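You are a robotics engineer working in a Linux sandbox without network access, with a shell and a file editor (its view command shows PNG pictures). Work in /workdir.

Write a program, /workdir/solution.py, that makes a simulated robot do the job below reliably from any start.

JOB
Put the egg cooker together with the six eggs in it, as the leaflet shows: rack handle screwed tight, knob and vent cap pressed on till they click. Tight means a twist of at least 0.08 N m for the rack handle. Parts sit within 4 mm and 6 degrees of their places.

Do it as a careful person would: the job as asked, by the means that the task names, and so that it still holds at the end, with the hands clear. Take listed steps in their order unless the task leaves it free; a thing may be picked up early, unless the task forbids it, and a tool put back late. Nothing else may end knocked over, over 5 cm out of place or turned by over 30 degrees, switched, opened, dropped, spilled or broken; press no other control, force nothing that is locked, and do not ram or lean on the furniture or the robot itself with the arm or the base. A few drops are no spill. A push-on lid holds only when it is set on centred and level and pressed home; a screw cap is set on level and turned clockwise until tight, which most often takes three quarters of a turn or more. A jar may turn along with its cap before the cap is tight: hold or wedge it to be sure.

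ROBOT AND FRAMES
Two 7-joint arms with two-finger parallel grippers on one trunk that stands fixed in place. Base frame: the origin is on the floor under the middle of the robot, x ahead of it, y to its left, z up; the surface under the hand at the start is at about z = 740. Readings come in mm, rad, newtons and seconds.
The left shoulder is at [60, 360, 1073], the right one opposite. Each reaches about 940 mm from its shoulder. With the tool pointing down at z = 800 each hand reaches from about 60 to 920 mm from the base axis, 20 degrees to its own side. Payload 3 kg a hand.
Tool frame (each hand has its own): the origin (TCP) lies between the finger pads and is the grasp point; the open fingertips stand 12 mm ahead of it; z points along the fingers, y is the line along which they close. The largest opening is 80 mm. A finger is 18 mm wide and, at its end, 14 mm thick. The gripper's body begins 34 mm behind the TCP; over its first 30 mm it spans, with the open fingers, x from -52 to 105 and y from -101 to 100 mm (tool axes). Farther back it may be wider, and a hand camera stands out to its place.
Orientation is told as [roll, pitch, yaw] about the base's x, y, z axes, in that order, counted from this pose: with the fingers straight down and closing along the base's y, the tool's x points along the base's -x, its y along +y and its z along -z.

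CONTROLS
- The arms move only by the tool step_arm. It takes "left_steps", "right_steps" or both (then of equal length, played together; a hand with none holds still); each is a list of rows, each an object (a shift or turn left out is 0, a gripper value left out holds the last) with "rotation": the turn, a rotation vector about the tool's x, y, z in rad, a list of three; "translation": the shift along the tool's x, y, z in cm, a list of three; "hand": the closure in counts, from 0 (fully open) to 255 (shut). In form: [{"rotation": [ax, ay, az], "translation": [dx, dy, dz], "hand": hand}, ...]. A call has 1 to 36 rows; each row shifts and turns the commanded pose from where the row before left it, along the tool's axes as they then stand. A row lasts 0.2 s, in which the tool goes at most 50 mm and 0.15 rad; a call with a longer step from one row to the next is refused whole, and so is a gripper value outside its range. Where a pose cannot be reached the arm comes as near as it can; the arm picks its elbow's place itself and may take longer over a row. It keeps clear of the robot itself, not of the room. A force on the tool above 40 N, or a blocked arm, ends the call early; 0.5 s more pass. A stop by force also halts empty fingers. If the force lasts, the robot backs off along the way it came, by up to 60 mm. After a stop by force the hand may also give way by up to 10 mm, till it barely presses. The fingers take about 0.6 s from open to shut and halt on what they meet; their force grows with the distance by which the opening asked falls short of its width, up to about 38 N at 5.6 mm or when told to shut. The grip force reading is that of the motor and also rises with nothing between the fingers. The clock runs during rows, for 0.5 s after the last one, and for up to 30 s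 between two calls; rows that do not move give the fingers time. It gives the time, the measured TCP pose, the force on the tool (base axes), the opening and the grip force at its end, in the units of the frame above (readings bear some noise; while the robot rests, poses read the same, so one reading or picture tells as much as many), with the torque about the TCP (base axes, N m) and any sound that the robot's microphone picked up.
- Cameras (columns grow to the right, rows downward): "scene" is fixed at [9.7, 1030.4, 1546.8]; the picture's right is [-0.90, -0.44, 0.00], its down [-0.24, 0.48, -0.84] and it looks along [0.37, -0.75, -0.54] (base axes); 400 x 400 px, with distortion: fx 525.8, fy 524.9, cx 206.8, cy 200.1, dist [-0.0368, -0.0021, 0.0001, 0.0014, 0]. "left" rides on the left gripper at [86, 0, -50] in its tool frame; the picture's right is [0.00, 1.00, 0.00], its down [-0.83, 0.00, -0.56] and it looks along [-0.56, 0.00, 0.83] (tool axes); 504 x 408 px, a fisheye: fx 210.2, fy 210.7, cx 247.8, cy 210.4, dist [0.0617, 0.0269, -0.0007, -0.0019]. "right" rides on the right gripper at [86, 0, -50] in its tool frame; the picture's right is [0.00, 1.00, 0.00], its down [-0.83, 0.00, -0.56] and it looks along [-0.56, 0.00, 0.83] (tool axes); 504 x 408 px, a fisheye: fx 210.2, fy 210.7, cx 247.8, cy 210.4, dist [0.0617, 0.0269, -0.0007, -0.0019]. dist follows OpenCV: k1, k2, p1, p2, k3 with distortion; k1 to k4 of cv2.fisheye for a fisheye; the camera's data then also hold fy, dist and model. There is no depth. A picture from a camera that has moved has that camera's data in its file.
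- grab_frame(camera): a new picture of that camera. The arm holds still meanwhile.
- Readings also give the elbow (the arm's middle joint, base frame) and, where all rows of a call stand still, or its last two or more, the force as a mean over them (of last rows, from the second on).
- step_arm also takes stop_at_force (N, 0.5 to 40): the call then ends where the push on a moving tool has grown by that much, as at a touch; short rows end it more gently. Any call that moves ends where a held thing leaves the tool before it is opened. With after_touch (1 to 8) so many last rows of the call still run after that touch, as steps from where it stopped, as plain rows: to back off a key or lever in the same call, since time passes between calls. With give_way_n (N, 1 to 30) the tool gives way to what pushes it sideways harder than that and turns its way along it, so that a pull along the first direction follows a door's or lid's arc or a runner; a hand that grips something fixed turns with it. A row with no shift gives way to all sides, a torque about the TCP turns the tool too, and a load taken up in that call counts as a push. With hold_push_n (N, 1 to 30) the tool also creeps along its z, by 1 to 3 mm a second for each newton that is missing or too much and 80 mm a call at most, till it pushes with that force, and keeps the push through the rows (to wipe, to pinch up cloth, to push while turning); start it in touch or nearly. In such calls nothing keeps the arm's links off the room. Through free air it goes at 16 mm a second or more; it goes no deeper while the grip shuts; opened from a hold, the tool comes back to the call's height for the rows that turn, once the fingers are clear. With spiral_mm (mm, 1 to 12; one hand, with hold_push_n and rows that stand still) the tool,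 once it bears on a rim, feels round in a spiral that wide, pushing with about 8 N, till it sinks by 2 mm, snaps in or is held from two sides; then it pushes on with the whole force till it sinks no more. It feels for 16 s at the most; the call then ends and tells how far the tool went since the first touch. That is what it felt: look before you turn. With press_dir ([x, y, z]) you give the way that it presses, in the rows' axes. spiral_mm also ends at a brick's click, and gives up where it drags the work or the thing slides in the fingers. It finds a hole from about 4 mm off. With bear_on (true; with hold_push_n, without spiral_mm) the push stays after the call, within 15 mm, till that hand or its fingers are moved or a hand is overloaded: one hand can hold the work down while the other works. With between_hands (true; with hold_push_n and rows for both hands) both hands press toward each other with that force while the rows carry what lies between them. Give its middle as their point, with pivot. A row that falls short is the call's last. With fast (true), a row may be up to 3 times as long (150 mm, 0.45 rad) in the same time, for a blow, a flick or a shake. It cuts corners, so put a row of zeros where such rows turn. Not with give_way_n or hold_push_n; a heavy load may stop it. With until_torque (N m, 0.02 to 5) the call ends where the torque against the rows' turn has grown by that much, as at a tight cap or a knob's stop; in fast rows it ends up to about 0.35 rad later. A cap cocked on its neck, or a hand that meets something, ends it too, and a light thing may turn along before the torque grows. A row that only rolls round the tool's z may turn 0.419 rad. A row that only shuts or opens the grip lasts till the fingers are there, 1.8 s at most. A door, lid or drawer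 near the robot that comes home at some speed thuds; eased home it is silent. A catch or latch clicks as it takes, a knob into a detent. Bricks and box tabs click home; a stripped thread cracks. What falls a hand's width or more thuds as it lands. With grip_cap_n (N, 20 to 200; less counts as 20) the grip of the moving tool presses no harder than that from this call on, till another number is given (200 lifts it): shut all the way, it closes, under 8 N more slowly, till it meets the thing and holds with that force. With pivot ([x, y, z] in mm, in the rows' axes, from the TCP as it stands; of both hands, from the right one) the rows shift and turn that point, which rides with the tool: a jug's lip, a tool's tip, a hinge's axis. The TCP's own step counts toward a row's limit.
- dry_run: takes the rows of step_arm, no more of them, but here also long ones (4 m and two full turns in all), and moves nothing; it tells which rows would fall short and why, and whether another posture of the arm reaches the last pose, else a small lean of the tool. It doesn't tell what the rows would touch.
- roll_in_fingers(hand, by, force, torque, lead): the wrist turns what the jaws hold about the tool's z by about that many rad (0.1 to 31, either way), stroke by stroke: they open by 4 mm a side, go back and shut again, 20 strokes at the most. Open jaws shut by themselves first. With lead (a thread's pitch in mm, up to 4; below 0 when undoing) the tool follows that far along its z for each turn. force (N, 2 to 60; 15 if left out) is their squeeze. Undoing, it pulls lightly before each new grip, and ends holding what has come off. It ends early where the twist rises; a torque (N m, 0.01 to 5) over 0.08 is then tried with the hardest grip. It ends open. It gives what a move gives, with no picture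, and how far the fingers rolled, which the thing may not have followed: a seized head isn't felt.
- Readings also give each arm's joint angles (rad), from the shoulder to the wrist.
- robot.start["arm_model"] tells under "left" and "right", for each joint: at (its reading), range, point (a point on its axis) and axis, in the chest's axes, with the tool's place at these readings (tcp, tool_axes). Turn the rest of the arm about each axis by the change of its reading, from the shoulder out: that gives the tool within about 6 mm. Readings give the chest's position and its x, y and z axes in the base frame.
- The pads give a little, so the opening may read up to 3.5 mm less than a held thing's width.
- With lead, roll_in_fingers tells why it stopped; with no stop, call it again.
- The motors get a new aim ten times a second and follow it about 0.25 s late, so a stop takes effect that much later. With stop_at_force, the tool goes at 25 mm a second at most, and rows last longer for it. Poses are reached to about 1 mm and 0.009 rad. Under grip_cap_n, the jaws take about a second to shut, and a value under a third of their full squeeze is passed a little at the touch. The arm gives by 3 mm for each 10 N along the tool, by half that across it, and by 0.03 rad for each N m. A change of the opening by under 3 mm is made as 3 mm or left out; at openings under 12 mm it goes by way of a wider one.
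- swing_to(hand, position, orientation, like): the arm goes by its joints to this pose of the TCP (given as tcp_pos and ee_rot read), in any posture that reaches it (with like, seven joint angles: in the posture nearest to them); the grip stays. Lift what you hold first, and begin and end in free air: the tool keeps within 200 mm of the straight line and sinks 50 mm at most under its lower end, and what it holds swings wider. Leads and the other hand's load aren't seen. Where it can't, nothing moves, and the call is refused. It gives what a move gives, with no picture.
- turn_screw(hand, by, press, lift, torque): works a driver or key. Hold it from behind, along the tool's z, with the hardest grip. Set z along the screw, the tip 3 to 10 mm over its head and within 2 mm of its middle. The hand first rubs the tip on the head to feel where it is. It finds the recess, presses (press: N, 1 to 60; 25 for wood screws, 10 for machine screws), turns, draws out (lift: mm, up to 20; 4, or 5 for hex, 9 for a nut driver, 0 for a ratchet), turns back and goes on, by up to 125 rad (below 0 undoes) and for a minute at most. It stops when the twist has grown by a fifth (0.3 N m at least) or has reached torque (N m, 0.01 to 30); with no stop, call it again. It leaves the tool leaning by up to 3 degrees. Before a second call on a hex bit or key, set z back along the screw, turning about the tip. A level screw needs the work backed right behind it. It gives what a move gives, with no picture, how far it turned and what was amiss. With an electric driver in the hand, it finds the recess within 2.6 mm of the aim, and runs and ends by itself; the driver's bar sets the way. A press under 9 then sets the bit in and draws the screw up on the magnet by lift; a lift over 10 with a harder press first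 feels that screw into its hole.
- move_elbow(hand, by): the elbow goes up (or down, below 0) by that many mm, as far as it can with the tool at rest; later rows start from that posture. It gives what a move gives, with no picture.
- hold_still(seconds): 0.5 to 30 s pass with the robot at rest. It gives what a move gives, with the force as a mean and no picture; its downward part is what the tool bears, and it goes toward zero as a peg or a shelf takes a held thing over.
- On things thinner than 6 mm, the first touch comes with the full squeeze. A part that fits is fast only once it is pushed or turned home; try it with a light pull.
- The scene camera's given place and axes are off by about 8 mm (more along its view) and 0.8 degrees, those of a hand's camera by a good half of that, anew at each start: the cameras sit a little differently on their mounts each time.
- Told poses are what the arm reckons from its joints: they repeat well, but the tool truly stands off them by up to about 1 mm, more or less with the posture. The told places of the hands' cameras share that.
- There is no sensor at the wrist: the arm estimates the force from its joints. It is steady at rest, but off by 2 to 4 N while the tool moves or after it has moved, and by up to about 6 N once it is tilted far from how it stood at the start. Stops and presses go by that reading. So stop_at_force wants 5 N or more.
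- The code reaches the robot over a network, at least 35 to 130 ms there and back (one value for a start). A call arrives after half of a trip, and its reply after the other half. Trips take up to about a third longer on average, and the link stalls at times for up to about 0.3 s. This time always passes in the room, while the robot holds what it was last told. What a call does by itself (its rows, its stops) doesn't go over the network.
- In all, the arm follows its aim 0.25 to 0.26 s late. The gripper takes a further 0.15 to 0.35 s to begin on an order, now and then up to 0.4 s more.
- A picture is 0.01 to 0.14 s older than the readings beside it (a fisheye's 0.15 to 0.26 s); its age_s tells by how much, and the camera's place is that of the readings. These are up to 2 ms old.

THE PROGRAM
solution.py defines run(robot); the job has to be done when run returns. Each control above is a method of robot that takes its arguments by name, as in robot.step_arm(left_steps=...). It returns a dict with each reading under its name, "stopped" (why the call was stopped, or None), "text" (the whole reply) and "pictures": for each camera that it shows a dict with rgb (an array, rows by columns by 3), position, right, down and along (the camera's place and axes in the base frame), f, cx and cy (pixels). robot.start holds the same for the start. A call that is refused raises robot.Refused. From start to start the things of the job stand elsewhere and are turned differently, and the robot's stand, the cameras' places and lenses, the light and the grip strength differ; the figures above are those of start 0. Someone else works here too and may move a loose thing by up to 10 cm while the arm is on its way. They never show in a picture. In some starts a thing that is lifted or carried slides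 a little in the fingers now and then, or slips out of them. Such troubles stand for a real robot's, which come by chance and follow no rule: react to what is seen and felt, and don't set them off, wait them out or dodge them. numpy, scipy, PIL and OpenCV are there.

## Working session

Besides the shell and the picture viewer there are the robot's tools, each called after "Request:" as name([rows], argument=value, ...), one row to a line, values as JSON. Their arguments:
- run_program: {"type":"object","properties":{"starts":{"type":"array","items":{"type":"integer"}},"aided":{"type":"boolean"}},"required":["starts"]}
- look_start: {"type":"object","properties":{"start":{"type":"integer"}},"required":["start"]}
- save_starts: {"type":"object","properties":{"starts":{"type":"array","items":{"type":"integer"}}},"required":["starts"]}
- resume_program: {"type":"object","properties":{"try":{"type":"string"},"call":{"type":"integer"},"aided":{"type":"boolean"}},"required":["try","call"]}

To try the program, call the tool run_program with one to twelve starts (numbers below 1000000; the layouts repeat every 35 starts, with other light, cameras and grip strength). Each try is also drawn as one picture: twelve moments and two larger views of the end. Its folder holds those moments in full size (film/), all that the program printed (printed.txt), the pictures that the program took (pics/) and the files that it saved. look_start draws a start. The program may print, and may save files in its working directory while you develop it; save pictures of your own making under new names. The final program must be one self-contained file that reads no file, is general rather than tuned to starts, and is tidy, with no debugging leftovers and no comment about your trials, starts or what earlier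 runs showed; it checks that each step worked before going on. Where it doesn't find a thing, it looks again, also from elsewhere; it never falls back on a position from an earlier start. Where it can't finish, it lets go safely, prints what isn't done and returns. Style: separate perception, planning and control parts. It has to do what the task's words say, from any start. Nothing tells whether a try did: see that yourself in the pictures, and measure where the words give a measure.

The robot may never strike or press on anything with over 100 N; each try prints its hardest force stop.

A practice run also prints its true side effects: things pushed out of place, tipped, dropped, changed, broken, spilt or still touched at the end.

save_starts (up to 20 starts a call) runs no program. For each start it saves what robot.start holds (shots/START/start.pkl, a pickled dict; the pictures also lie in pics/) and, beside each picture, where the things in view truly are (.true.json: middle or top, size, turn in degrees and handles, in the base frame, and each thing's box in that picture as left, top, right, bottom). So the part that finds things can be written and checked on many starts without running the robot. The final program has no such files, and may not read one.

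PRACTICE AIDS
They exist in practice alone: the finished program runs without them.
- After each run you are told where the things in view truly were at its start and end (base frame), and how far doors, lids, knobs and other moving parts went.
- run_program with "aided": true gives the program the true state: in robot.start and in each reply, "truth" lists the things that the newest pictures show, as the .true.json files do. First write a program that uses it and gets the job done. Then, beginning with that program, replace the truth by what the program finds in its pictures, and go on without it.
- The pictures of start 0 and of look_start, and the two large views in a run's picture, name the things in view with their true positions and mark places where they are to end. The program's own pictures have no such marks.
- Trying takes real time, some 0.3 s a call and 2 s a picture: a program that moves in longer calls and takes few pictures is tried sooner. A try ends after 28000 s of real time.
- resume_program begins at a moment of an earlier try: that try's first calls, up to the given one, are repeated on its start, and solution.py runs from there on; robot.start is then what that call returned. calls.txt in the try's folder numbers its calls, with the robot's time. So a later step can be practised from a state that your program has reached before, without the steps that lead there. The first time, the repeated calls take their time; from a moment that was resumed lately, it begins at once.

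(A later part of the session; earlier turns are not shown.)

```bash
cd /workdir && wc -l src/*.py && cat src/h_job.py
```

```text
    20 src/a_head.py
   322 src/b_geom.py
    83 src/c_parts.py
   159 src/d_see.py
    50 src/d_see2.py
   318 src/d_see3.py
   161 src/d_see4.py
   115 src/e_kin.py
   400 src/f_plan.py
   153 src/f_plan2.py
   146 src/g_ctl.py
   503 src/h_job.py
  2430 total


# =============================================================================
# The job
# =============================================================================

# Where the left hand's camera surveys the table from: x, y, height, yaw and pitch in degrees.
SURVEY = [(360, 340, 340, 0, 15), (660, 340, 385, -70, 15), (630, 120, 385, -10, 8),
          (520, 230, 385, -150, 10), (360, 70, 340, 40, 15)]
TIGHT = 0.15  # N m, for the rack handle
MOST_LEAN = math.radians(4.2)  # of an egg in its hole


class Load:
    """A part between the fingers."""

    def __init__(self, part, pick, hand, opening):
        self.part, self.grip, self.opening, self.origin = part, pick.grip, opening, part.pose
        self.in_hand = hand.inverse() @ part.pose
        self.in_hand.p[1] -= self.in_hand.to_world(UP * self.grip.heights[0])[1]


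class Job:
    def __init__(self, robot):
        self.arms = [Arm(robot, "left"), Arm(robot, "right")]
        self.scene = Scene()
        self.seats = leaflet_steps()
        self.strategy = Strategy(self.scene, self.seats)
        self.load = None
        self.doubts = []
        self.straightened = []

    def misgive(self, place, message, lost=None):
        """A picture that belies what is known is a trouble, unless a look after the same doubt has borne that out."""
        if not any(said == message and np.linalg.norm(place - where) < 6 for said, where in self.doubts):
            self.doubts.append((message, place))
            if lost:
                self.forget(lost)
            raise Trouble(message)

    def forget(self, part):
        """Takes it that the part has to be found anew."""
        self.scene.parts.remove(part)
        for seat in self.seats:
            if seat.part is part:
                seat.part, seat.done = None, False

    # -- getting about

    def travel(self, pose, opening=None):
        """Takes the working hand, with what it holds, over everything to the pose."""
        arm, load = self.arm, self.load
        hand = np.concatenate([hand_skin(arm.opening), hand_skin(opening or arm.opening), WRIST_SKIN])
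        terrain = Terrain(self.scene.others(load and load.part))
        if load:
            skin = load.in_hand.to_world(load.part.shape.skin)
            arm.hop(LowRoute(arm.kinematics, arm.pose, pose, hand, skin, terrain, self.scene.table).poses(), pose, 30)
        else:
            arm.hop(high_route(arm.kinematics, arm.pose, pose, hand, terrain), pose, 48, opening)

    def use(self, arm):
        """Makes the arm the working one; the other gets out of the way."""
        for other in sorted(self.arms, key=lambda other: other is arm):
            self.arm = other
            if other.twisted or other is not arm and other.miss(other.rest) > 20:
                self.travel(other.rest)
                if other.twisted:
                    other.swing_to_rest()

    # -- finding things

    def overview(self, shift=0):
        """Pictures of the whole table, from both hands."""
        views = []
        for arm in self.arms:
            self.use(arm)
            sign = arm.kinematics.sign
            for x, y, height, yaw, pitch in SURVEY:
                place = (x - shift, sign * (y + shift), TABLE + height)
                self.travel(camera_at(place, math.radians(sign * yaw), math.radians(pitch)), 80)
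                views.append(arm.look())
        return views

    def look_at(self, place, plan, preferred=None):
        """Pictures of a place from the poses that a plan gives for an arm, taken by the handier arm."""
        def merit(arm):
            effort = abs(np.linalg.norm((place - arm.kinematics.shoulder)[:2]) - 450)
            return 1000 * len(poses[arm]) + 500 * (arm is preferred) + 100 * (arm is self.arm) - effort

        poses, views = {arm: plan(arm.kinematics) for arm in self.arms}, []
        self.use(max(self.arms, key=merit))
        for pose in poses[self.arm]:
            self.travel(pose, 80)
            views.append(self.arm.look())
        return views

    def look_closer(self, place, height=270, arm=None):
        terrain = Terrain(self.scene.parts)
        return self.look_at(place, lambda kinematics: lookouts(kinematics, terrain, place, height), arm)

    def examine(self, guess):
        """Looks at a part from all round; gives the best supported way in which it may lie, as (support, part)."""
        others = self.scene.others(guess)
        terrain = Terrain(others)
        views = self.look_at(guess.middle, lambda kinematics: close_ups(kinematics, terrain, guess))
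        score, part = identify(views, guess, others)
        log('EXAMINED', guess.shape.name, round(score, 2), guess.middle.round(), part.middle.round(1), round(np.degrees(part.pose.tilt)), (views, guess, others))  #DEV
        return score, part

    def survey(self):
        """Finds all parts, and learns the cameras' mounts and where the table is free."""
        scene, views = self.scene, []
        for shift in (0, 40):
            views += self.overview(shift)
            scene.calibrate(views)
            if scene.parts:
                scene.add_leaflet(views)
                hints = scene.complete(views, SURE)
                views += [view for hint in hints for view in self.look_closer(hint)]
                if hints:
                    scene.complete(views, LIKELY)
            if not scene.missing():
                break
        if not scene.of(BASE):
            raise Trouble("the cooker's base is nowhere to be seen")
        scene.refine(views)
        cells = np.dstack(np.mgrid[:Terrain.SIZE[0]:2, :Terrain.SIZE[1]:2]) * Terrain.CELL + Terrain.CORNER
        scene.table, scene.clutter = (np.kron(mask, np.ones((2, 2), bool))
                                      for mask in map_table(views, scene.parts, cells))
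        self.seats[0].part, self.seats[0].done = scene.of(BASE)[0], True

    def adopt(self, part):
        """Notes a part that has been found again; it may have come to sit in its seat."""
        part.strayed = True
        self.scene.parts.append(part)
        for seat in self.seats:
            if seat.shape is part.shape and not seat.part and seat.on.part and not seat.fastens:
                if seat.holds(part) and part.pose.tilt < MOST_LEAN:
                    seat.part, seat.done, part.on = part, True, seat.on.part

    def find_missing(self, views, place, doubtful):
        """Examines the places where the pictures suggest missing parts; finds that aren't plain go to doubtful."""
        scene = self.scene
        for shape in scene.missing():
            for guess in scene.guesses(views, shape, place)[:scene.lacks(shape) + 2]:
                examined = [part for _, part in doubtful if part.shape is shape]
                if scene.lacks(shape) and not guess.overlaps(scene.parts + examined):
                    score, part = self.examine(guess)
                    if score > shape.plain:
                        self.adopt(part)
                    else:
                        doubtful.append((score, part))

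    def look_again(self, place, everywhere):
        """Brings the scene up to date round a place, and farther off if something is missing then."""
        self.arm.move(self.arm.pose.raised(max(0, TABLE + 280 - self.arm.pose.p[2])))
        if self.arm.shortfalls:
            self.arm.swing_to_rest()
        doubtful = []
        for look in (lambda: self.look_closer(place), self.overview):
            views = look()
            self.scene.review(views)
            self.find_missing(views, place, doubtful)
            if not self.scene.missing() and not everywhere:
                break
        for score, part in best_finds(doubtful, self.scene.parts):
            if self.scene.lacks(part.shape) and score > 0.7 * part.shape.plain:
                self.adopt(part)

    def look_over_cooker(self, height, arm=None):
        top = self.scene.stack()[-1]
        views = self.look_closer(top.middle, top.middle[2] - TABLE + height, arm)
        self.scene.follow_cooker(views)
        return views

    def sits_right(self, views, seat):
        """Measures a part in its seat; tells whether it sits right, or None if it is hidden."""
        self.scene.move(seat.part, seat.shape.alike_near(seat.goal, seat.part.pose))
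        seen = self.scene.locate(views, seat.part, doubt(2, 0.05), 6)
        return seen and seat.holds(seat.part) and not self.scene.lies_otherwise(views, seat.part)

    def inspect(self, seats, arm=None):
        """Looks at the parts in these seats; any that two looks don't find sitting right has to be set in anew."""
        for height in (210, 170):
            views = self.look_over_cooker(height, arm)
            seats = [seat for seat in seats if self.sits_right(views, seat) is False]
            if not seats:
                return
        for seat in seats:
            self.forget(seat.part)
        raise Trouble(f"the {seats[0].shape.name} doesn't sit right")

    def inspect_loose(self, arm=None):
        """Inspects all that only lies in its seat, and that nothing covers yet."""
        top = self.scene.stack()[-1]
        self.inspect([seat for seat in self.seats if seat.part and not seat.fastens and not seat.shape.decks
                      and seat.part.on in (top, self.seats[0].part)], arm)

    # -- taking

    def reach_for(self, part, pick):
        """Brings the open fingers round the part, with a last look just before they get there."""
        arm = self.arm
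        rise = part.skin[:, 2].max() - pick.hand.to_world(hand_skin(pick.grip.wide))[:, 2].min()
        self.travel(pick.hand.raised(rise + 10), pick.grip.wide)
        if not self.scene.locate([arm.look()], part, sliding(part.shape, 3, 0.3)):
            self.misgive(part.middle, f"the {part.shape.name} isn't where it was", lost=part)
        hand = part.shape.alike_near(part.pose, pick.part_pose) @ pick.grasp
        if np.linalg.norm(hand.p - pick.hand.p) > max(pick.clearance, 4) or hand.angle_to(pick.hand) > 0.3:
            raise Shift(f"the {part.shape.name} has shifted")
        arm.move(hand.raised(rise + 6), 10)
        if not arm.feel_to(hand, 5, 8):
            arm.move(arm.pose.raised(30))
            raise Trouble(f"the hand didn't get round the {part.shape.name}")

    def take(self, part, pick):
        arm, grip = self.arm, pick.grip
        self.reach_for(part, pick)
        arm.set_opening(0, grip_cap_n=grip.force)
        if abs(arm.opening - grip.width + 1) > 3.5:
            self.open_and_rise(max(grip.wide, arm.opening + 8))
            raise Trouble(f"the fingers missed the {part.shape.name}")
        self.load, part.strayed = Load(part, pick, arm.pose, arm.opening), False
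        self.lift()

    def past_handle(self, hand):
        """The sideways shift with which a held egg gets past the head of the rack handle."""
        for handle in self.scene.of(HANDLE):
            away = (hand.p - handle.middle) * (1, 1, 0)
            if self.load.part.shape is EGG and handle.on and np.linalg.norm(away) < 80:
                return 10 * unit(away)
        return np.zeros(3)

    def lift(self):
        pose = self.arm.pose
        self.check_hold(self.arm.move(pose.raised(15).shifted(self.past_handle(pose)), 5))

    def check_hold(self, in_doubt=False):
        """Makes sure that the part is still between the fingers; they shut again if it may have slid."""
        arm, load = self.arm, self.load
        if in_doubt or arm.opening < load.opening - 3:
            arm.set_opening(0)
            load.opening = arm.opening
        if arm.opening < 8:
            self.load = None
            self.forget(load.part)
            raise Trouble(f"the {load.part.shape.name} slipped out of the fingers")

    # -- setting down

    def carry(self, pose):
        """Takes the held part to the hand's pose, and sees how it lies in the fingers then; gives the picture."""
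        arm, load = self.arm, self.load
        if np.linalg.norm((pose.p - arm.pose.p)[:2]) < 12 and pose.angle_to(arm.pose) < 0.35:
            self.check_hold(arm.move(pose, 10))
        else:
            self.travel(pose)
            self.check_hold()
        view = arm.look()
        load.part.pose = view.hand @ load.in_hand
        self.scene.locate_held(view, load.part)
        load.in_hand = view.hand.inverse() @ load.part.pose
        return view

    def aim(self, place, seat=None):
        """Holds the part just over the place, looks, and tells the hand's pose that sets it down there."""
        arm, load, part = self.arm, self.load, self.load.part
        entry = seat.entry if seat else 0
        for _ in range(2):
            view = self.carry(place.hand.raised(entry + 18).shifted(self.past_handle(place.hand)))
            if seat and self.scene.locate([view], seat.on.part, sliding(seat.on.shape, 1.5, 0.5), 5) is False:
                self.misgive(seat.goal.p, f"the {seat.on.shape.name} isn't where it was")
            goal = seat.goal if seat else place.part_pose
            planned = part.shape.alike_near(goal, place.part_pose) @ place.grasp
            hand = part.shape.alike_near(goal, part.pose) @ load.in_hand.inverse()
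            if np.linalg.norm(hand.p - planned.p) < max(4, place.clearance - 2) and hand.angle_to(planned) < 0.1:
                break
            planner = Planner(part, self.scene.others(part), self.scene.clutter)
            _, place = planner.best(arm.kinematics, planner.places(load.in_hand.inverse(), load.grip, goal), hand)
            log('  replanned', place and place.clearance)  #DEV
            if place is None:
                raise Trouble(f"the {part.shape.name} can't be set down as it lies in the fingers")
            hand = place.hand
        self.check_hold(arm.move(hand.raised(entry + 6), 10))
        return hand

    def open_and_rise(self, opening):
        self.arm.set_opening(min(opening, 80))
        self.arm.move(self.arm.pose.raised(20), 5)
        self.arm.move(self.arm.pose.raised(25))

    def let_go(self):
        """Opens the fingers, rises and gives a picture from there."""
        load, self.load = self.load, None
        load.part.pose = self.arm.pose @ load.in_hand
        self.open_and_rise(load.grip.loose)
        return self.arm.look()

    def set_aside(self, place):
        """Sets the held part down out of the cooker."""
        part = self.load.part
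        height = self.arm.touch_down(self.aim(place))
        log('  touch', round(height, 1))  #DEV
        self.check_hold()
        view = self.let_go()
        part.pose = part.shape.settled(part.pose, min(part.floor, Part(part.shape, place.part_pose).floor))
        if part.shape is EGG or self.scene.locate([view], part, sliding(part.shape, 3, 0.3)) is False:
            score, found = self.examine(part)
            if score < 0.8 * part.shape.plain:
                self.forget(part)
                raise Trouble(f"the {part.shape.name} didn't stay where it was set down")
            part.pose = found.pose

    def thread(self, seat, place):
        """Brings the held handle onto its stud; it isn't lifted again, as it may have caught in the thread."""
        arm = self.arm
        hand = self.aim(place, seat)
        first = arm.touch_down(hand)
        for spiral in (4, 7):
            arm.press(8, spiral)
            log('  threaded', round(first, 1), (arm.pose.p - hand.p).round(1))  #DEV
            if arm.height_over(hand) < max(first - 3.5, 6):
                break
        self.check_hold()
        return False

    def insert(self, seat, place):
        """Brings the held part into its seat; tells whether it clicked."""
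        arm = self.arm
        for attempt in range(3):
            hand = self.aim(place, seat)
            height, clicked = arm.touch_down(hand), False
            log('  touch', round(height, 1))  #DEV
            if seat.press or attempt and height > seat.entry / 2:
                clicked = arm.press(seat.press or 8, spiral=3 + attempt)
                log('  pressed', clicked, (arm.pose.p - hand.p).round(1))  #DEV
            self.check_hold()
            if clicked or arm.height_over(hand) < seat.entry / 2:
                return clicked or seat.press > 0 and arm.press(30)
            self.lift()
        raise Trouble(f"the {seat.shape.name} doesn't go into its seat")

    def fill(self, seat, place):
        part = self.load.part
        clicked = (self.thread if seat.shape is HANDLE else self.insert)(seat, place)
        view = self.let_go()
        seen = self.scene.locate([view], part, doubt(1.5, 0.04), 0)
        log('SEATED', seat.shape.name, seen, seat.goal.to_local(part.middle).round(1) - part.shape.middle, round(np.degrees((seat.goal.inverse() @ part.pose).tilt), 1), 'q3', self.arm.joints[2])  #DEV
        seat.part, part.on = part, seat.on.part
        if seat.shape is EGG and seen and self.leans(seat, view):
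            seat.part = part.on = None
            return
        if not clicked and not (seen and seat.holds(part)):
            self.inspect([seat], self.arm)
        seat.done = clicked or not seat.fastens

    def leans(self, seat, view):
        """Measures an egg in its hole from two sides; tells whether it leans so that it is best set in anew."""
        arm, egg, rack = self.arm, seat.part, seat.on.part
        terrain = Terrain(self.scene.parts)
        sides = (view.hand.turned(about_z(angle), egg.middle) for angle in (-1.5, 1.5))
        sides = (pose.raised(max(0, terrain.lack(pose.to_world(hand_skin(80)), 9))) for pose in sides)
        sides = [pose for pose in sides if arm.kinematics.reach(pose) is not None]
        views = [view]
        if sides:
            self.travel(max(sides, key=lambda pose: np.linalg.norm(pose.to_world(CAMERA) - rack.middle)), 80)
            views.append(arm.look())
        lean = np.zeros(3)
        for view in views:
            self.scene.locate([view], rack, sliding(RACK, 1.5, 0.5), 0)
            lean += self.scene.lean_across(view, egg, seat.goal)
        log('LEAN', round(np.degrees(np.linalg.norm(lean)), 1))  #DEV
        if np.linalg.norm(lean) < MOST_LEAN or self.straightened.count(egg) >= 3:
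            return False
        self.straightened.append(egg)
        egg.pose = seat.goal.turned(turn(lean), seat.goal.to_world(EGG.middle - UP * EGG_ROCKS))
        planner = Planner(egg, self.scene.others(egg), None)
        return planner.transfer(dict.fromkeys(self.arms, 0), seat.goal) is not None

    # -- making fast

    def over_axis(self, part, height):
        """The hand's pose with the fingers straight down on the part's axis, and the wrist in mid range."""
        return Pose(part.pose.to_world(UP * height), hand_turn(self.arm.kinematics.middle_yaw(part.pose.p)))

    def push_home(self, seat):
        """Presses a part that hasn't clicked yet from above, with shut fingers."""
        arm, part = self.arm, seat.part
        hand = self.over_axis(part, part.shape.height + 12)
        self.travel(hand.raised(10), 1)
        arm.touch_down(hand)
        clicked = arm.press(30)
        sunk = arm.height_over(self.over_axis(Part(seat.shape, seat.goal), part.shape.height + 12)) < 1.5
        arm.move(arm.pose.raised(30))
        if not clicked and not sunk:
            raise Trouble(f"the {part.shape.name} doesn't click home")

    def screw(self, seat):
        """Turns the handle till it is tight; one that binds at once is eased and turned on anew."""
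        arm, part = self.arm, seat.part
        self.scene.move(part, seat.goal.raised(3))
        self.reach_for(part, Stop(self.over_axis(part, 37), part.pose, GRIPS[HANDLE], 6))
        rolled, tight = arm.roll(50, TIGHT)
        log('  roll', rolled, tight, arm.pose.p, arm.reply.get('heard'))  #DEV
        if tight and rolled < 8:
            arm.roll(-rolled - 2, 2 * TIGHT)
            rolled, tight = arm.roll(50, TIGHT)
        self.open_and_rise(GRIPS[HANDLE].wide)
        if not tight:
            self.forget(part)
            raise Trouble("the rack handle doesn't get tight")
        views = [arm.look()]
        self.scene.follow_cooker(views)
        if not self.sits_right(views, seat):
            self.misgive(seat.goal.p, "the rack handle doesn't look screwed home")

    # -- the order of work

    def step(self):
        """Does the next thing that is to be done."""
        for seat in self.seats:
            if seat.part and not seat.done:
                (self.screw if seat.shape is HANDLE else self.push_home)(seat)
                seat.done = True
                return
        move = self.strategy.next_move({arm: (arm is self.arm) - 5.0 * arm.shortfalls for arm in self.arms})
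        if move is None:
            for part in self.scene.loose():
                if part.strayed:
                    self.forget(part)
            raise Trouble(f"there is no way to go on with the {self.undone()[0]}")
        log('plan', move.part.shape.name, 'seat' if move.seat else 'SHIFT', move.arm.side, round(move.merit, 1), [(s.clearance, s.hand.p.round(), round(np.degrees(np.arccos(np.clip(-s.hand.axis[2],-1,1)))), round(np.degrees(move.arm.kinematics.split(s.hand)[1]))) for s in (move.pick, move.place)])  #DEV
        if move.seat and move.seat.shape.decks:
            self.inspect_loose(move.arm)
        self.use(move.arm)
        self.take(move.part, move.pick)
        if move.seat:
            self.fill(move.seat, move.place)
        else:
            self.set_aside(move.place)
        for arm in self.arms:
            arm.shortfalls = 0

    def undone(self):
        return [seat.shape.name for seat in self.seats if not seat.done]

    def put_back(self):
        """Frees the hand: what it still holds goes back to where it came from, or failing that straight down."""
        arm, load = self.arm, self.load
        if not load:
            return
        self.check_hold(in_doubt=True)
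        origin, load.origin = load.origin, None
        if origin:
            self.set_aside(Stop(origin @ load.in_hand.inverse(), origin, load.grip, 0))
        else:
            arm.feel_to(arm.pose.raised(TABLE - arm.pose.p[2]), 2, 5)
            self.let_go()
            self.forget(load.part)

    def work(self):
        """Goes through the steps; after a trouble it frees the hand, looks again and goes on."""
        self.survey()
        fewest, setbacks = len(self.seats), 0
        unsure = self.seats[0].part.middle if self.scene.missing() else None
        while True:
            try:
                if unsure is not None:
                    self.put_back()
                    self.look_again(unsure, everywhere=setbacks % 3 == 0)
                    unsure = None
                while self.undone():
                    self.step()
                self.inspect_loose()
                return
            except Trouble as trouble:
                log('TROUBLE', trouble)  #DEV
                setbacks = 1 if len(self.undone()) < fewest else setbacks + 1
                fewest = min(fewest, len(self.undone()))
                if unsure is None and not isinstance(trouble, Shift):
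                    unsure = self.arm.pose.p
                if setbacks % 3 == 0:
                    self.strategy.shifted.clear()
                if setbacks > 10:
                    raise

    def withdraw(self):
        """Sets down what is still held and takes both hands out of the way."""
        for action in (self.put_back, self.put_back, lambda: self.use(None)):
            try:
                action()
            except Trouble as trouble:
                print(f"While withdrawing: {trouble}.")


def run(robot):
    job = Job(robot)
    try:
        job.work()
    except Trouble as trouble:
        print(f"Stopped: {trouble}. Not in place: {', '.join(dict.fromkeys(job.undone()))}.")
    job.withdraw()
```

```bash
cd /workdir && cat src/f_plan2.py
```

```text
class Seat:
    """Where a part belongs: on the part of which other seat, and at which point of it."""

    def __init__(self, shape, on=None, point=(0, 0, 0), entry=0, press=0):
        self.shape, self.on, self.local = shape, on, Pose(point)
        self.entry = entry  # height over the seat at which the part meets the rim or the pin
        self.press = press  # force that makes it click home
        self.part = None
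        self.done = False  # the part is in it, and fast if it has to be

    @property
    def goal(self):
        return (self.on.part.pose if self.on.part else self.on.goal) @ self.local

    @property
    def fastens(self):
        return self.press > 0 or self.shape is HANDLE

    def holds(self, part):
        """Whether the part, as it was measured, sits right; one that is still to be made fast stands higher."""
        right = Part(self.shape, self.shape.alike_near(self.goal, part.pose))
        tolerance = 4 + self.fastens * self.entry / 2
        return np.linalg.norm(part.middle - right.middle) < tolerance and part.pose.angle_to(right.pose) < 0.11


def leaflet_steps():
    """The seats in the leaflet's order."""
    base = Seat(BASE)
    rack, tier = Seat(RACK, base, (0, 0, 40), 16), Seat(TIER, base, (0, 0, 47.8), 9)
    lid = Seat(LID, tier, (0, 0, 87.7), 8)
    return [base, Seat(KNOB, base, (*SHAFT, 29.5), 10, press=24), Seat(BEAKER, base, (*WELL, 14), 14),
            rack, Seat(HANDLE, rack, (0, 0, 41), 11), *(Seat(EGG, rack, (*hole, 5), 6) for hole in EGG_HOLES),
            tier, *(Seat(CUP, tier, (*hole, 74), 13) for hole in CUP_HOLES),
            lid, Seat(CAP, lid, (0, 0, 70.5), 7, press=24)]


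class Strategy:
    """Chooses what to move next: the part whose turn it is, or first one that has to make room."""

    ROOMY, CRAMPED = 3.0, 1.5  # clearances of the hand that are wanted, and that will do

    def __init__(self, scene, seats):
        self.scene, self.seats = scene, seats
        self.within_reach = []  # loose parts that the growing cooker won't wall in
        self.shifted = []

    def next_move(self, arms):
        """The next move, or None if there is no way."""
        for shape in dict.fromkeys(seat.shape for seat in self.seats if not seat.part):
            move = self._toward(arms, shape)
            if move and not move.seat:
                self.shifted.append(move.part)
            # Nothing is built on the knob or the beaker: one that can't be got at yet may wait.
            if move or shape not in (KNOB, BEAKER) or shape in self.scene.missing():
                return move
        return None

    def _toward(self, arms, shape):
        """A move that brings a part of the shape into its seat, or nearer to that."""
        seats = [seat for seat in self.seats if seat.shape is shape and not seat.part]
        parts = [part for part in self.scene.loose() if part.shape is shape]
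        move = self._take_down(arms, seats) or self._rescue(arms, shape)
        if move:
            return move
        move = self._direct(arms, parts, seats, self.scene.clutter)
        if move is None or move.clearance < self.ROOMY:
            needs = (self.ROOMY,) if move else (self.ROOMY, self.CRAMPED)
            ways = (self._make_room(arms, part, seats[0].goal, need) or self._turn_over(arms, part, need)
                    for need in needs for part in parts)
            move = next(filter(None, ways), None) or move
        into_the_open = (shift for part in parts if part.pose.tilt > 0.5 for shift in self._shifts(arms, part))
        return move or self._direct(arms, parts, seats, None) or next(into_the_open, None)

    def _planner(self, part, others=None):
        return Planner(part, self.scene.others(part) if others is None else others, self.scene.clutter)

    def _direct(self, arms, parts, seats, clutter):
        """The best move of one of the parts into one of the seats; what lies on its side goes first."""
        planners = [Planner(part, self.scene.others(part), clutter) for part in parts]
        moves = []
        for seat in seats:
            for move in filter(None, (planner.transfer(arms, seat.goal) for planner in planners)):
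                move.seat = seat
                moves.append(move)
            if any(move.clearance >= self.ROOMY for move in moves):
                break
        return max(moves, default=None,
                   key=lambda move: (move.clearance >= self.ROOMY, move.part.pose.tilt > 0.5, move.merit))

    def _shifts(self, arms, part, away_from=None):
        if self.shifted.count(part) >= 2:
            return ()
        return self._planner(part).shifts(arms, self.scene.table, away_from)

    def _take_down(self, arms, seats):
        """A move of a loose part that lies on another one: into a seat if its turn has come, else to the table."""
        for part in self.scene.loose():
            if part.floor > TABLE + 10:
                move = self._direct(arms, [part], seats, None) if part.shape is seats[0].shape else None
                move = move or next(iter(self._shifts(arms, part)), None)
                if move:
                    return move
        return None

    def _turn_over(self, arms, part, need):
        if part.pose.tilt < 0.5 or self.shifted.count(part) >= 3:
            return None
        moves = self._planner(part).turn_overs(arms, self.scene.table)
        return next((move for move in moves if move.clearance >= need), None)

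    def _make_room(self, arms, part, goal, need):
        """A shift of the part, or of a neighbour, after which it can go to the goal with the needed clearance."""
        def clears(mover, pose):
            """Whether it can with the mover at the pose, or gone if that is None."""
            moved = [Part(mover.shape, pose)] if pose else []
            subject, extra = (moved[0], []) if mover is part else (part, moved)
            move = self._planner(subject, self.scene.others(part, mover) + extra).transfer(arms, goal)
            return move is not None and move.clearance >= need

        neighbours = [other for other in self.scene.loose() if other is not part
                      and np.linalg.norm((other.middle - part.middle)[:2]) < 130 + other.shape.radius]
        neighbours.sort(key=lambda other: (other.shape is EGG, np.linalg.norm(other.middle - part.middle)))
        for mover in [part, *neighbours]:
            if mover is part or clears(mover, None):
                for move in self._shifts(arms, mover, None if mover is part else part):
                    if move.clearance >= need and clears(mover, move.place.part_pose):
                        return move
        return None

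    def _rescue(self, arms, due):
        """A shift of a part that would be walled in by the time its turn comes."""
        for part in self.scene.loose():
            if part in self.within_reach or part.shape.symmetry or part.shape is due:
                continue
            last = max(i for i, seat in enumerate(self.seats) if seat.shape is part.shape)
            coming = [Part(seat.shape, seat.goal) for seat in self.seats[:last] if not seat.part]
            gone = [other for other in self.scene.loose() if any(other.shape is new.shape for new in coming)]
            world = self.scene.others(part, *gone) + coming

            def room(pose):
                picks = self._planner(Part(part.shape, pose), world).any_picks(arms)
                return max((pick.clearance for _, _, pick in picks), default=0)

            left = room(part.pose)
            if left >= self.ROOMY:
                self.within_reach.append(part)
                continue
            for move in self._shifts(arms, part):
                if move.clearance > left and room(move.place.part_pose) >= self.ROOMY:
                    return move
        return None
```

```bash
cd /workdir && cat src/f_plan.py
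```

```text
class Terrain:
    """A map of how high things stand on the table: what is over the map can be reached from above."""

    CELL, CORNER, SIZE = 1.5, np.array([60.0, -750.0]), (800, 1000)
    MARGINS = (0, 1.5, 3, 4.5, 6, 9, 12, 18)
    CLUTTER_HEIGHT = 20.0

    def __init__(self, parts, clutter=None, widest=18):
        heights = np.full(self.SIZE, -1e3, np.float32)
        if clutter is not None:
            heights[clutter] = TABLE + self.CLUTTER_HEIGHT
        for part in parts:
            skin = part.pose.to_world(part.shape.fine_skin)
            np.maximum.at(heights.ravel(), self.cell_of(skin), skin[:, 2].astype(np.float32))
        self.heights, self.grown = heights, {}
        for margin in (m for m in self.MARGINS if m <= widest):
            disc = cv2.getStructuringElement(cv2.MORPH_ELLIPSE, (2 * round(margin / self.CELL) + 1,) * 2)
            self.grown[margin] = np.maximum(cv2.dilate(heights, disc) + margin / 2, TABLE + 2).ravel()

    @classmethod
    def cell_of(cls, points):
        rows, columns = (np.clip(((points[..., k] - cls.CORNER[k]) / cls.CELL + 0.5).astype(int), 0, cls.SIZE[k] - 1)
                         for k in (0, 1))
        return rows * cls.SIZE[1] + columns

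    @classmethod
    def distances(cls, free):
        """For each cell, how far it is to the nearest cell that isn't free."""
        return cv2.distanceTransform(free.astype(np.uint8), cv2.DIST_L2, 5).ravel() * cls.CELL

    def clearance(self, points):
        """For each set of points, the widest margin that it keeps from everything; -1 if it touches."""
        cells, result = self.cell_of(points), np.full(len(points), -1.0)
        left = np.arange(len(points))
        for margin, heights in self.grown.items():
            left = left[(points[left, :, 2] >= heights[cells[left]]).all(1)]
            result[left] = margin
        return result

    def lack(self, points, margin=18):
        """By how much the points have to be raised to keep the margin."""
        return (self.grown[margin][self.cell_of(points)] - points[..., 2]).max()


BODY_SKIN = np.concatenate([solid.surface(8.0) for solid in HAND_BODY])
WRIST_SKIN = Lathe([(150, -270), (150, -200), (60, -160), (60, -106)]).surface(25.0)
BALL_SKIN = unit(Lathe([(4, -9), (8, -6), (10, 0)]).surface(2.5) - 0.5 * UP)


def hand_skin(opening):
    return np.concatenate([BODY_SKIN, *(solid.surface(4.0) for solid in finger_solids(opening))])


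class Grip:
    """How a shape is taken: across its axis at one of the heights, or by its two ends."""

    def __init__(self, heights, depths, width, force=200, by_ends=False):
        self.heights, self.width, self.force, self.by_ends = heights, width, force, by_ends
        self.depths = depths  # how far ahead of the tool's centre the pads may meet it
        self.wide = width + 11  # the opening for taking it
        self.loose = self.wide if by_ends else width + 6  # and for letting it go

    def families(self, shape):
        """Poses of the hand in the part's frame, with their firmness, in groups that are alike for the part."""
        if self.by_ends:
            leans = [turn([side * roll, 0, 0]) for side in (-1, 1) for roll in np.radians((80, 85, 90, 95, 100))]
        else:
            leans = [turn([0, lean, 0]) for lean in np.radians(range(-20, 21, 10) if shape.symmetry
                                                               else range(-150, 151, 10))]
        yaws = np.radians(np.arange(0, 360, 10))
        for lean, height, depth in itertools.product(leans, self.heights, self.depths):
            firmness = -0.15 * (depth + abs(height - self.heights[0])) - 4 * self.by_ends
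            for family in yaws[::3, None] if shape.symmetry else [yaws]:
                yield firmness, [Pose(UP * height, about_z(yaw) @ lean @ FINGERS_DOWN) @ Pose(-UP * depth)
                                 for yaw in family]


GRIPS = {
    KNOB: Grip((9, 12, 6), (3, 6, 8), 29),
    BEAKER: Grip((56, 60), (0, 5), 34, force=20),
    RACK: Grip((31,), (3, 6), 15.6),
    HANDLE: Grip((37,), (0, 3, 6, 8), 27.4),
    EGG: Grip((27,), (0, 3, 6), 42.6, force=20),
    TIER: Grip((106,), (0, 4), 15.6),
    CUP: Grip((25, 28, 19), (4, 7, 9), 56, force=20),
    LID: Grip((61,), (2, 5), 23.6),
    CAP: Grip((7, 9.5, 12, 4), (5, 8), 23.4),
}
END_GRIPS = {
    KNOB: Grip((9,), (3, 6), 18, by_ends=True),
    HANDLE: Grip((22,), (3, 6), 44.5, by_ends=True),
    EGG: Grip((28,), (0, 4), 56, force=20, by_ends=True),
    CAP: Grip((7.3,), (3, 6), 14.7, by_ends=True),
}


class Stop:
    """A pose of the hand at a part, and what speaks for it."""

    def __init__(self, hand, part_pose, grip, clearance, in_sight=True):
        self.hand, self.part_pose, self.grip, self.clearance = hand, part_pose, grip, clearance
        lean = math.acos(np.clip(-hand.axis[2], -1, 1))
        self.merit = 10 * (1 - math.exp(-clearance / 4)) - 3 * lean - 6 * abs(hand.R[2, 1]) + 4 * in_sight

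    @property
    def grasp(self):
        """The hand's pose in the part's frame."""
        return self.part_pose.inverse() @ self.hand


class Move:
    """A plan for taking a part and setting it down."""

    def __init__(self, part, arm, pick, place, merit):
        self.part, self.arm, self.pick, self.place, self.merit = part, arm, pick, place, merit
        self.clearance = min(pick.clearance, place.clearance)
        self.seat = None  # none where the part is only moved on the table


class Planner:
    """Chooses the arm and the hand's poses for taking a part and for setting it down.

    Where a method takes arms, they come as a map from each arm to a bonus for using it.
    """

    def __init__(self, part, others, clutter):
        self.part = part
        self.terrain = Terrain(others, clutter)
        self._own = {}

    def stops(self, grasps, poses, grip, taking):
        """Those of the grasps, each of the part at the pose beside it, in which the hand touches nothing."""
        opening, most_lean = (grip.wide, math.radians(55)) if taking else (grip.loose, math.radians(95))
        hands = ((pose @ grasp, pose) for grasp, pose in zip(grasps, poses))
        usable = [(hand, pose) for hand, pose in hands
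                  if -hand.axis[2] > math.cos(most_lean) and abs(hand.R[2, 1]) < 0.45]
        if not usable:
            return []
        skin = hand_skin(opening)
        points = np.array([hand.to_world(skin) for hand, _ in usable], np.float32)
        return [Stop(hand, pose, grip, clearance, self._in_sight(hand, pose))
                for (hand, pose), clearance, cloud in zip(usable, self.terrain.clearance(points), points)
                if clearance > 0 and self._passes_part(cloud, pose)]

    def _in_sight(self, hand, pose):
        """Whether the camera of the hand, a little over its stop, has a free view of the part at the pose."""
        middle = pose.to_world(self.part.shape.middle)
        ray = unit(hand.raised(35).to_world(CAMERA) - middle)
        line = middle + (self.part.shape.radius + np.arange(0, 60, 6))[:, None] * ray
        return ray[2] > 0.2 and self.terrain.lack(line, 0) < -5

    def _passes_part(self, points, pose):
        """Whether the points can come straight down to where they are, past the part at the pose."""
        heading = pose.yaw if self.part.shape.symmetry else math.atan2(pose.axis[1], pose.axis[0])
        centred = Pose([600, 0, TABLE + 100]) @ Pose.flat(*pose.p, heading).inverse()
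        key = tuple(np.round(centred.R @ pose.axis * 40))
        if key not in self._own:
            self._own[key] = Terrain([Part(self.part.shape, centred @ pose)], widest=1.5)
        return self._own[key].lack(centred.to_world(points), 1.5) <= 0

    def best(self, kinematics, stops, near=None):
        """The best of the stops that the arm reaches without touching anything, and its merit."""
        def merit(stop):
            yaw = kinematics.split(stop.hand)[1]
            usual = kinematics.bearing(stop.hand.p) if near is None else kinematics.split(near)[1]
            reach = np.linalg.norm((stop.hand.p - kinematics.shoulder)[:2])
            return stop.merit - 0.4 * abs(yaw - usual) - (max(0, abs(reach - 530) - 100) / 120) ** 2

        for value, stop in sorted(((merit(stop), stop) for stop in stops), key=lambda pair: -pair[0]):
            joints = kinematics.reach(stop.hand)
            if joints is not None and kinematics.solve(stop.hand.raised(70), joints) is not None:
                centres, radii = kinematics.balls(joints)
                if self.terrain.lack(centres[:, None] + radii[:, None, None] * BALL_SKIN, 6) <= 0:
                    return value, stop
        return -math.inf, None

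    def picks(self, grips):
        """Groups of stops that take the part, each with its firmness."""
        for grip in grips:
            for firmness, grasps in grip.families(self.part.shape):
                stops = self.stops(grasps, itertools.repeat(self.part.pose), grip, taking=True)
                if stops:
                    yield firmness, stops

    def places(self, grasp, grip, goal):
        """Stops that set the part down at the goal, turned in any way that leaves it looking the same."""
        turns = np.arange(0, 2 * math.pi - 1e-6, self.part.shape.symmetry or math.pi / 18)
        return self.stops(itertools.repeat(grasp), [goal @ Pose(R=about_z(a)) for a in turns], grip, taking=False)

    def transfer(self, arms, goal):
        """The best move that takes the part to the goal, or None."""
        options = []
        for firmness, picks in self.picks([GRIPS[self.part.shape]]):
            places = self.places(picks[0].grasp, picks[0].grip, goal)
            if places:
                bound = firmness + max(s.merit for s in picks) + max(s.merit for s in places)
                options.append((bound, firmness, picks, places))
        best = None
        for bound, firmness, picks, places in sorted(options, key=lambda option: -option[0]):
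            for arm, bonus in arms.items():
                if best is None or bound + bonus > best.merit:
                    first, pick = self.best(arm.kinematics, picks)
                    second, place = self.best(arm.kinematics, places, pick.hand) if pick else (first, None)
                    merit = firmness + bonus + first + second
                    if place and (best is None or merit > best.merit):
                        best = Move(self.part, arm, pick, place, merit)
        return best

    def any_picks(self, arms):
        """For each arm that can take the part in some way, the merit of its best way, the arm and the stop."""
        picks = []
        for firmness, stops in self.picks(grips[self.part.shape] for grips in (GRIPS, END_GRIPS)
                                          if self.part.shape in grips):
            for stop in stops:
                stop.merit += firmness
            picks += stops
        bests = [(*self.best(arm.kinematics, picks), arm) for arm in arms]
        return sorted(((value + arms[arm], arm, stop) for value, stop, arm in bests if stop), key=lambda b: -b[0])

    def open_spots(self, pose, table, away_from=None, count=6):
        """Open places of the table for the part at a pose on it, the best first: for each, its poses there."""
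        part = Part(self.part.shape, pose)
        footprint = part.skin[::1 + len(part.shape.skin) // 500] - part.middle
        inland, bare, low = (Terrain.distances(free) for free in
                             (table, self.terrain.heights < TABLE, self.terrain.heights < TABLE + 25))
        spots = np.mgrid[280:780:15, -450:451:15, 0:1].reshape(3, -1).T
        effort = (np.linalg.norm((spots - part.middle)[:, :2], axis=1) / 25
                  + np.maximum(np.linalg.norm(np.abs(spots) - (0, 200, 0), axis=1) - 620, 0) / 2)
        turns = [about_z(yaw) for yaw in np.radians(range(0, 360, 30))]
        merits = []
        for R in turns:
            points = spots[:, None] + footprint @ R.T
            cells = Terrain.cell_of(points)
            merit = np.minimum(low[cells].min(1), 100) - effort
            if away_from is not None:
                merit += 2 * np.minimum(np.linalg.norm((points - away_from.middle)[..., :2], axis=2).min(1), 130)
            merits.append(np.where((inland[cells].min(1) > 15) & (bare[cells].min(1) > 12), merit, -np.inf))
        merits, best = np.array(merits), np.max(merits, 0)
        for _ in range(count):
            index = np.argmax(best)
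            if best[index] > -np.inf:
                yield [part.pose.turned(R, part.middle).shifted((spots[index] - part.middle) * (1, 1, 0))
                       for R, merit in zip(turns, merits[:, index]) if merit > best[index] - 15]
            best[np.linalg.norm(spots - spots[index], axis=1) < 70] = -np.inf

    def shifts(self, arms, table, away_from=None):
        """Moves that take the part, as it lies, to open places of the table, the best first.

        For one that lies on its side there is a move for each of several headings.
        """
        picks, settled = self.any_picks(arms), self.part.shape.settled(self.part.pose)
        headings = 4 if math.sin(settled.tilt) > 0.5 else 1
        for poses in self.open_spots(settled, table, away_from) if picks else ():
            for group in np.array_split(poses, headings):
                for first, arm, pick in picks:
                    places = self.stops(itertools.repeat(pick.grasp), group, pick.grip, taking=False)
                    second, place = self.best(arm.kinematics, places, pick.hand)
                    if place and place.clearance >= 4.5:
                        yield Move(self.part, arm, pick, place, first + second)
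                        break

    def turn_overs(self, arms, table):
        """Moves that stand a lying part up on the table, or lay one that is upside down on its side.

        A squat part may be let go a little short of that, as it tips the rest of the way by itself.
        """
        shape = self.part.shape
        tilt = 0 if self.part.pose.tilt < 2.4 else min(shape.all_tilts, key=lambda tilt: abs(tilt - math.pi / 2))
        squat = shape.height < 2 * shape.radius
        for drop, short in itertools.product((0, 8, 18), (0, 0.2, 0.35)) if squat else ((0, 0), (8, 0)):
            pose = Pose.flat(*self.part.middle[:2], TABLE + drop) @ shape.resting(tilt + short)
            for poses in self.open_spots(pose, table, count=2):
                yield from filter(None, (self.transfer(arms, pose) for pose in poses[::3 if tilt + short else 12]))


def camera_at(place, yaw, pitch):
    """The hand's pose that puts its camera at the place."""
    R = hand_turn(yaw, pitch)
    return Pose(np.asarray(place, float) - R @ CAMERA, R)


def lookouts(kinematics, terrain, place, height):
    """Poses of the hand for two pictures of a place, from different sides and that high over the table."""
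    poses = []
    for side in (-0.8, 0.8):
        yaw = kinematics.bearing(place) + side
        for back, pitch in [(back, 0.1) for back in range(80, 320, 30)] + [(30, 0.5), (-30, 0.7)]:
            pose = camera_at(place * (1, 1, 0) + UP * (TABLE + height) - about_z(yaw)[:, 0] * back, yaw, pitch)
            pose = pose.raised(max(0, 25 + terrain.lack(pose.to_world(hand_skin(80)))))
            if kinematics.reach(pose) is not None:
                poses.append(pose)
                break
    return poses


def close_ups(kinematics, terrain, part):
    """Poses of the hand for four close pictures of a part: from above, and from sides as far apart as may be."""
    middle, reach = part.middle, part.shape.reach
    skin, options = np.concatenate([hand_skin(80), WRIST_SKIN]), []
    stances = [(0.1, 0), (0.5, 0), (0.9, 0), (0.1, 0.5), (-0.5, 0.7), (0.9, -0.3)]
    for side, (back, pitch) in itertools.product((-2, -1, 0, 1, 2), stances):
        yaw = kinematics.middle_yaw(middle) + side
        pose = camera_at(middle + (85 + reach) * (UP - back * about_z(yaw)[:, 0]), yaw, pitch)
        pose = pose.raised(max(0, terrain.lack(pose.to_world(skin))))
        if kinematics.reach(pose) is not None:
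            eye = pose.to_world(CAMERA)
            hidden = terrain.lack(np.linspace(middle + reach * unit(eye - middle), eye, 20), 0) > 0
            cost = hidden + np.linalg.norm(eye - middle) / 500 + abs(side) / 50 + abs(pitch) / 2
            options.append((pose, unit(eye - middle), cost))
    chosen = []
    while options and len(chosen) < 4:
        gains = [min((np.linalg.norm(ray - other) for _, other, _ in chosen), default=ray[2]) - cost
                 for _, ray, cost in options]
        chosen.append(options.pop(np.argmax(gains)))
    return sorted((pose for pose, _, _ in chosen), key=lambda pose: kinematics.split(pose)[1])


def high_route(kinematics, start, end, skin, terrain):
    """Poses above start and above end, between which the hand's skin passes over everything in an arc."""
    shares = np.linspace(0, 1, 2 * kinematics.steps_between(start, end, 30, arc=True) + 1)
    clouds = [pose.to_world(skin) - UP * pose.p[2] for pose in kinematics.between(start, end, shares, arc=True)]
    level = 12 + max(max(terrain.lack(cloud), TABLE + Terrain.CLUTTER_HEIGHT - cloud[:, 2].min()) for cloud in clouds)
    return [pose.raised(max(0, level - pose.p[2])) for pose in (start, end)]


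class LowRoute:
    """A way for a hand with a load that leads round things rather than over them, and rises only where it has to,
    so that a part that slips doesn't fall far.  The skins of hand and load are given in the tool's axes."""

    FLOOR = TABLE + Terrain.CLUTTER_HEIGHT + 6
    CELL = 10.0

    def __init__(self, kinematics, start, end, hand, load, terrain, table):
        self.kinematics, self.start, self.end, self.terrain, self.table = kinematics, start, end, terrain, table
        self.load, self.skin = load, np.concatenate([hand, load])

    def _poses(self, shares):
        return self.kinematics.between(self.start, self.end, shares)

    def _shares(self, places):
        """How much of its turn the hand has made at each place; it turns least near the ends."""
        behind, ahead = (np.sum((places - pose.p[:2]) ** 2, -1) + 1e-6 for pose in (self.start, self.end))
        return behind / (behind + ahead)

    def _levels(self, places, R, skin, margin):
        """How high the tool has to be over each place to keep the margin."""
        points = skin @ R.T
        heights = self.terrain.grown[margin][Terrain.cell_of(places[:, None] + points[:, :2])]
        return np.maximum((heights + 3 - points[:, 2]).max(1), self.FLOOR - points[:, 2].min())

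    def _risks(self, places):
        """For each place, the tool's level and what a millimetre of the way costs there."""
        levels, risks, reaches = np.zeros((3, len(places)))
        stages = np.round(self._shares(places) * 24)
        ground = cv2.erode(self.terrain.heights, np.ones((25, 25))).ravel()[Terrain.cell_of(places)].clip(TABLE)
        for stage, pose in enumerate(self._poses(np.linspace(0, 1, 25))):
            here = stages == stage
            for margin in (18, 9):
                levels[here] = self._levels(places[here], pose.R, self.skin[::7], margin)
                excess = levels[here] + (self.load @ pose.R[2]).min() - self.FLOOR
                harm = np.tanh(excess.clip(0) / 20) + 2 * np.tanh((excess + TABLE - ground[here]).clip(0) / 20)
                risks[here] += 0.5 + (2 if margin == 9 else 0.5) * harm
            wrists = np.column_stack([places[here], levels[here]]) - WRIST * pose.axis
            reaches[here] = np.linalg.norm((wrists - self.kinematics.shoulder)[:, :2], axis=1)
        beyond = (reaches > max(720, *reaches[:2])) | (reaches < min(330, *reaches[:2]))
        near_edge = np.clip(1 - Terrain.distances(self.table)[Terrain.cell_of(places)] / 70, 0, 1)
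        return levels, risks + 12 * near_edge + 100 * beyond

    def _track(self):
        """Places on the table along the cheapest way, smoothed."""
        ends = np.array([self.start.p[:2], self.end.p[:2]])
        low, high = ends.min(0) - 140, ends.max(0) + 140
        places = np.vstack([ends, np.mgrid[low[0]:high[0]:self.CELL, low[1]:high[1]:self.CELL].reshape(2, -1).T])
        levels, risks = self._risks(places)
        links = cKDTree(places).query_pairs(1.5 * self.CELL, output_type="ndarray")
        lengths = np.linalg.norm(np.diff(np.column_stack([places, levels])[links], axis=1)[:, 0], axis=1)
        graph = csr_matrix(((lengths + 0.01) * risks[links].mean(1), links.T), shape=(len(places),) * 2)
        following, chain = csgraph.dijkstra(graph, False, 1, return_predecessors=True)[1], [0]
        while chain[-1] != 1:
            chain.append(following[chain[-1]])
        track = places[chain]
        track[1:-1] = ndimage.uniform_filter1d(track, 3, axis=0)[1:-1]
        return track

    def poses(self):
        """Poses along the way, at most 20 mm apart across the table; the first and last are over start and end."""
        track = self._track()
        shares = np.maximum.accumulate([0, *self._shares(track[1:-1]), 1])
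        turning = np.diff(shares) * self.kinematics.steps_between(self.start, self.end, math.inf)
        gone = np.cumsum([0, *np.maximum(np.linalg.norm(np.diff(track, axis=0), axis=1) / 20, turning)])
        marks = np.linspace(0, gone[-1], 3 * math.ceil(gone[-1]) + 1)
        stations = np.column_stack([np.interp(marks, gone, values) for values in (*track.T, shares)])
        turns = [pose.R for pose in self._poses(stations[:, 2])]
        levels = np.concatenate([self._levels(s[None, :2], R, self.skin, 9) for s, R in zip(stations, turns)])
        levels = ndimage.maximum_filter1d(levels, 5, mode="nearest")
        way = [Pose([*station[:2], level], R) for station, level, R in zip(stations, levels, turns)][::3]
        way[-1] = max(way[-1], self.end, key=lambda pose: pose.p[2])
        return way
```

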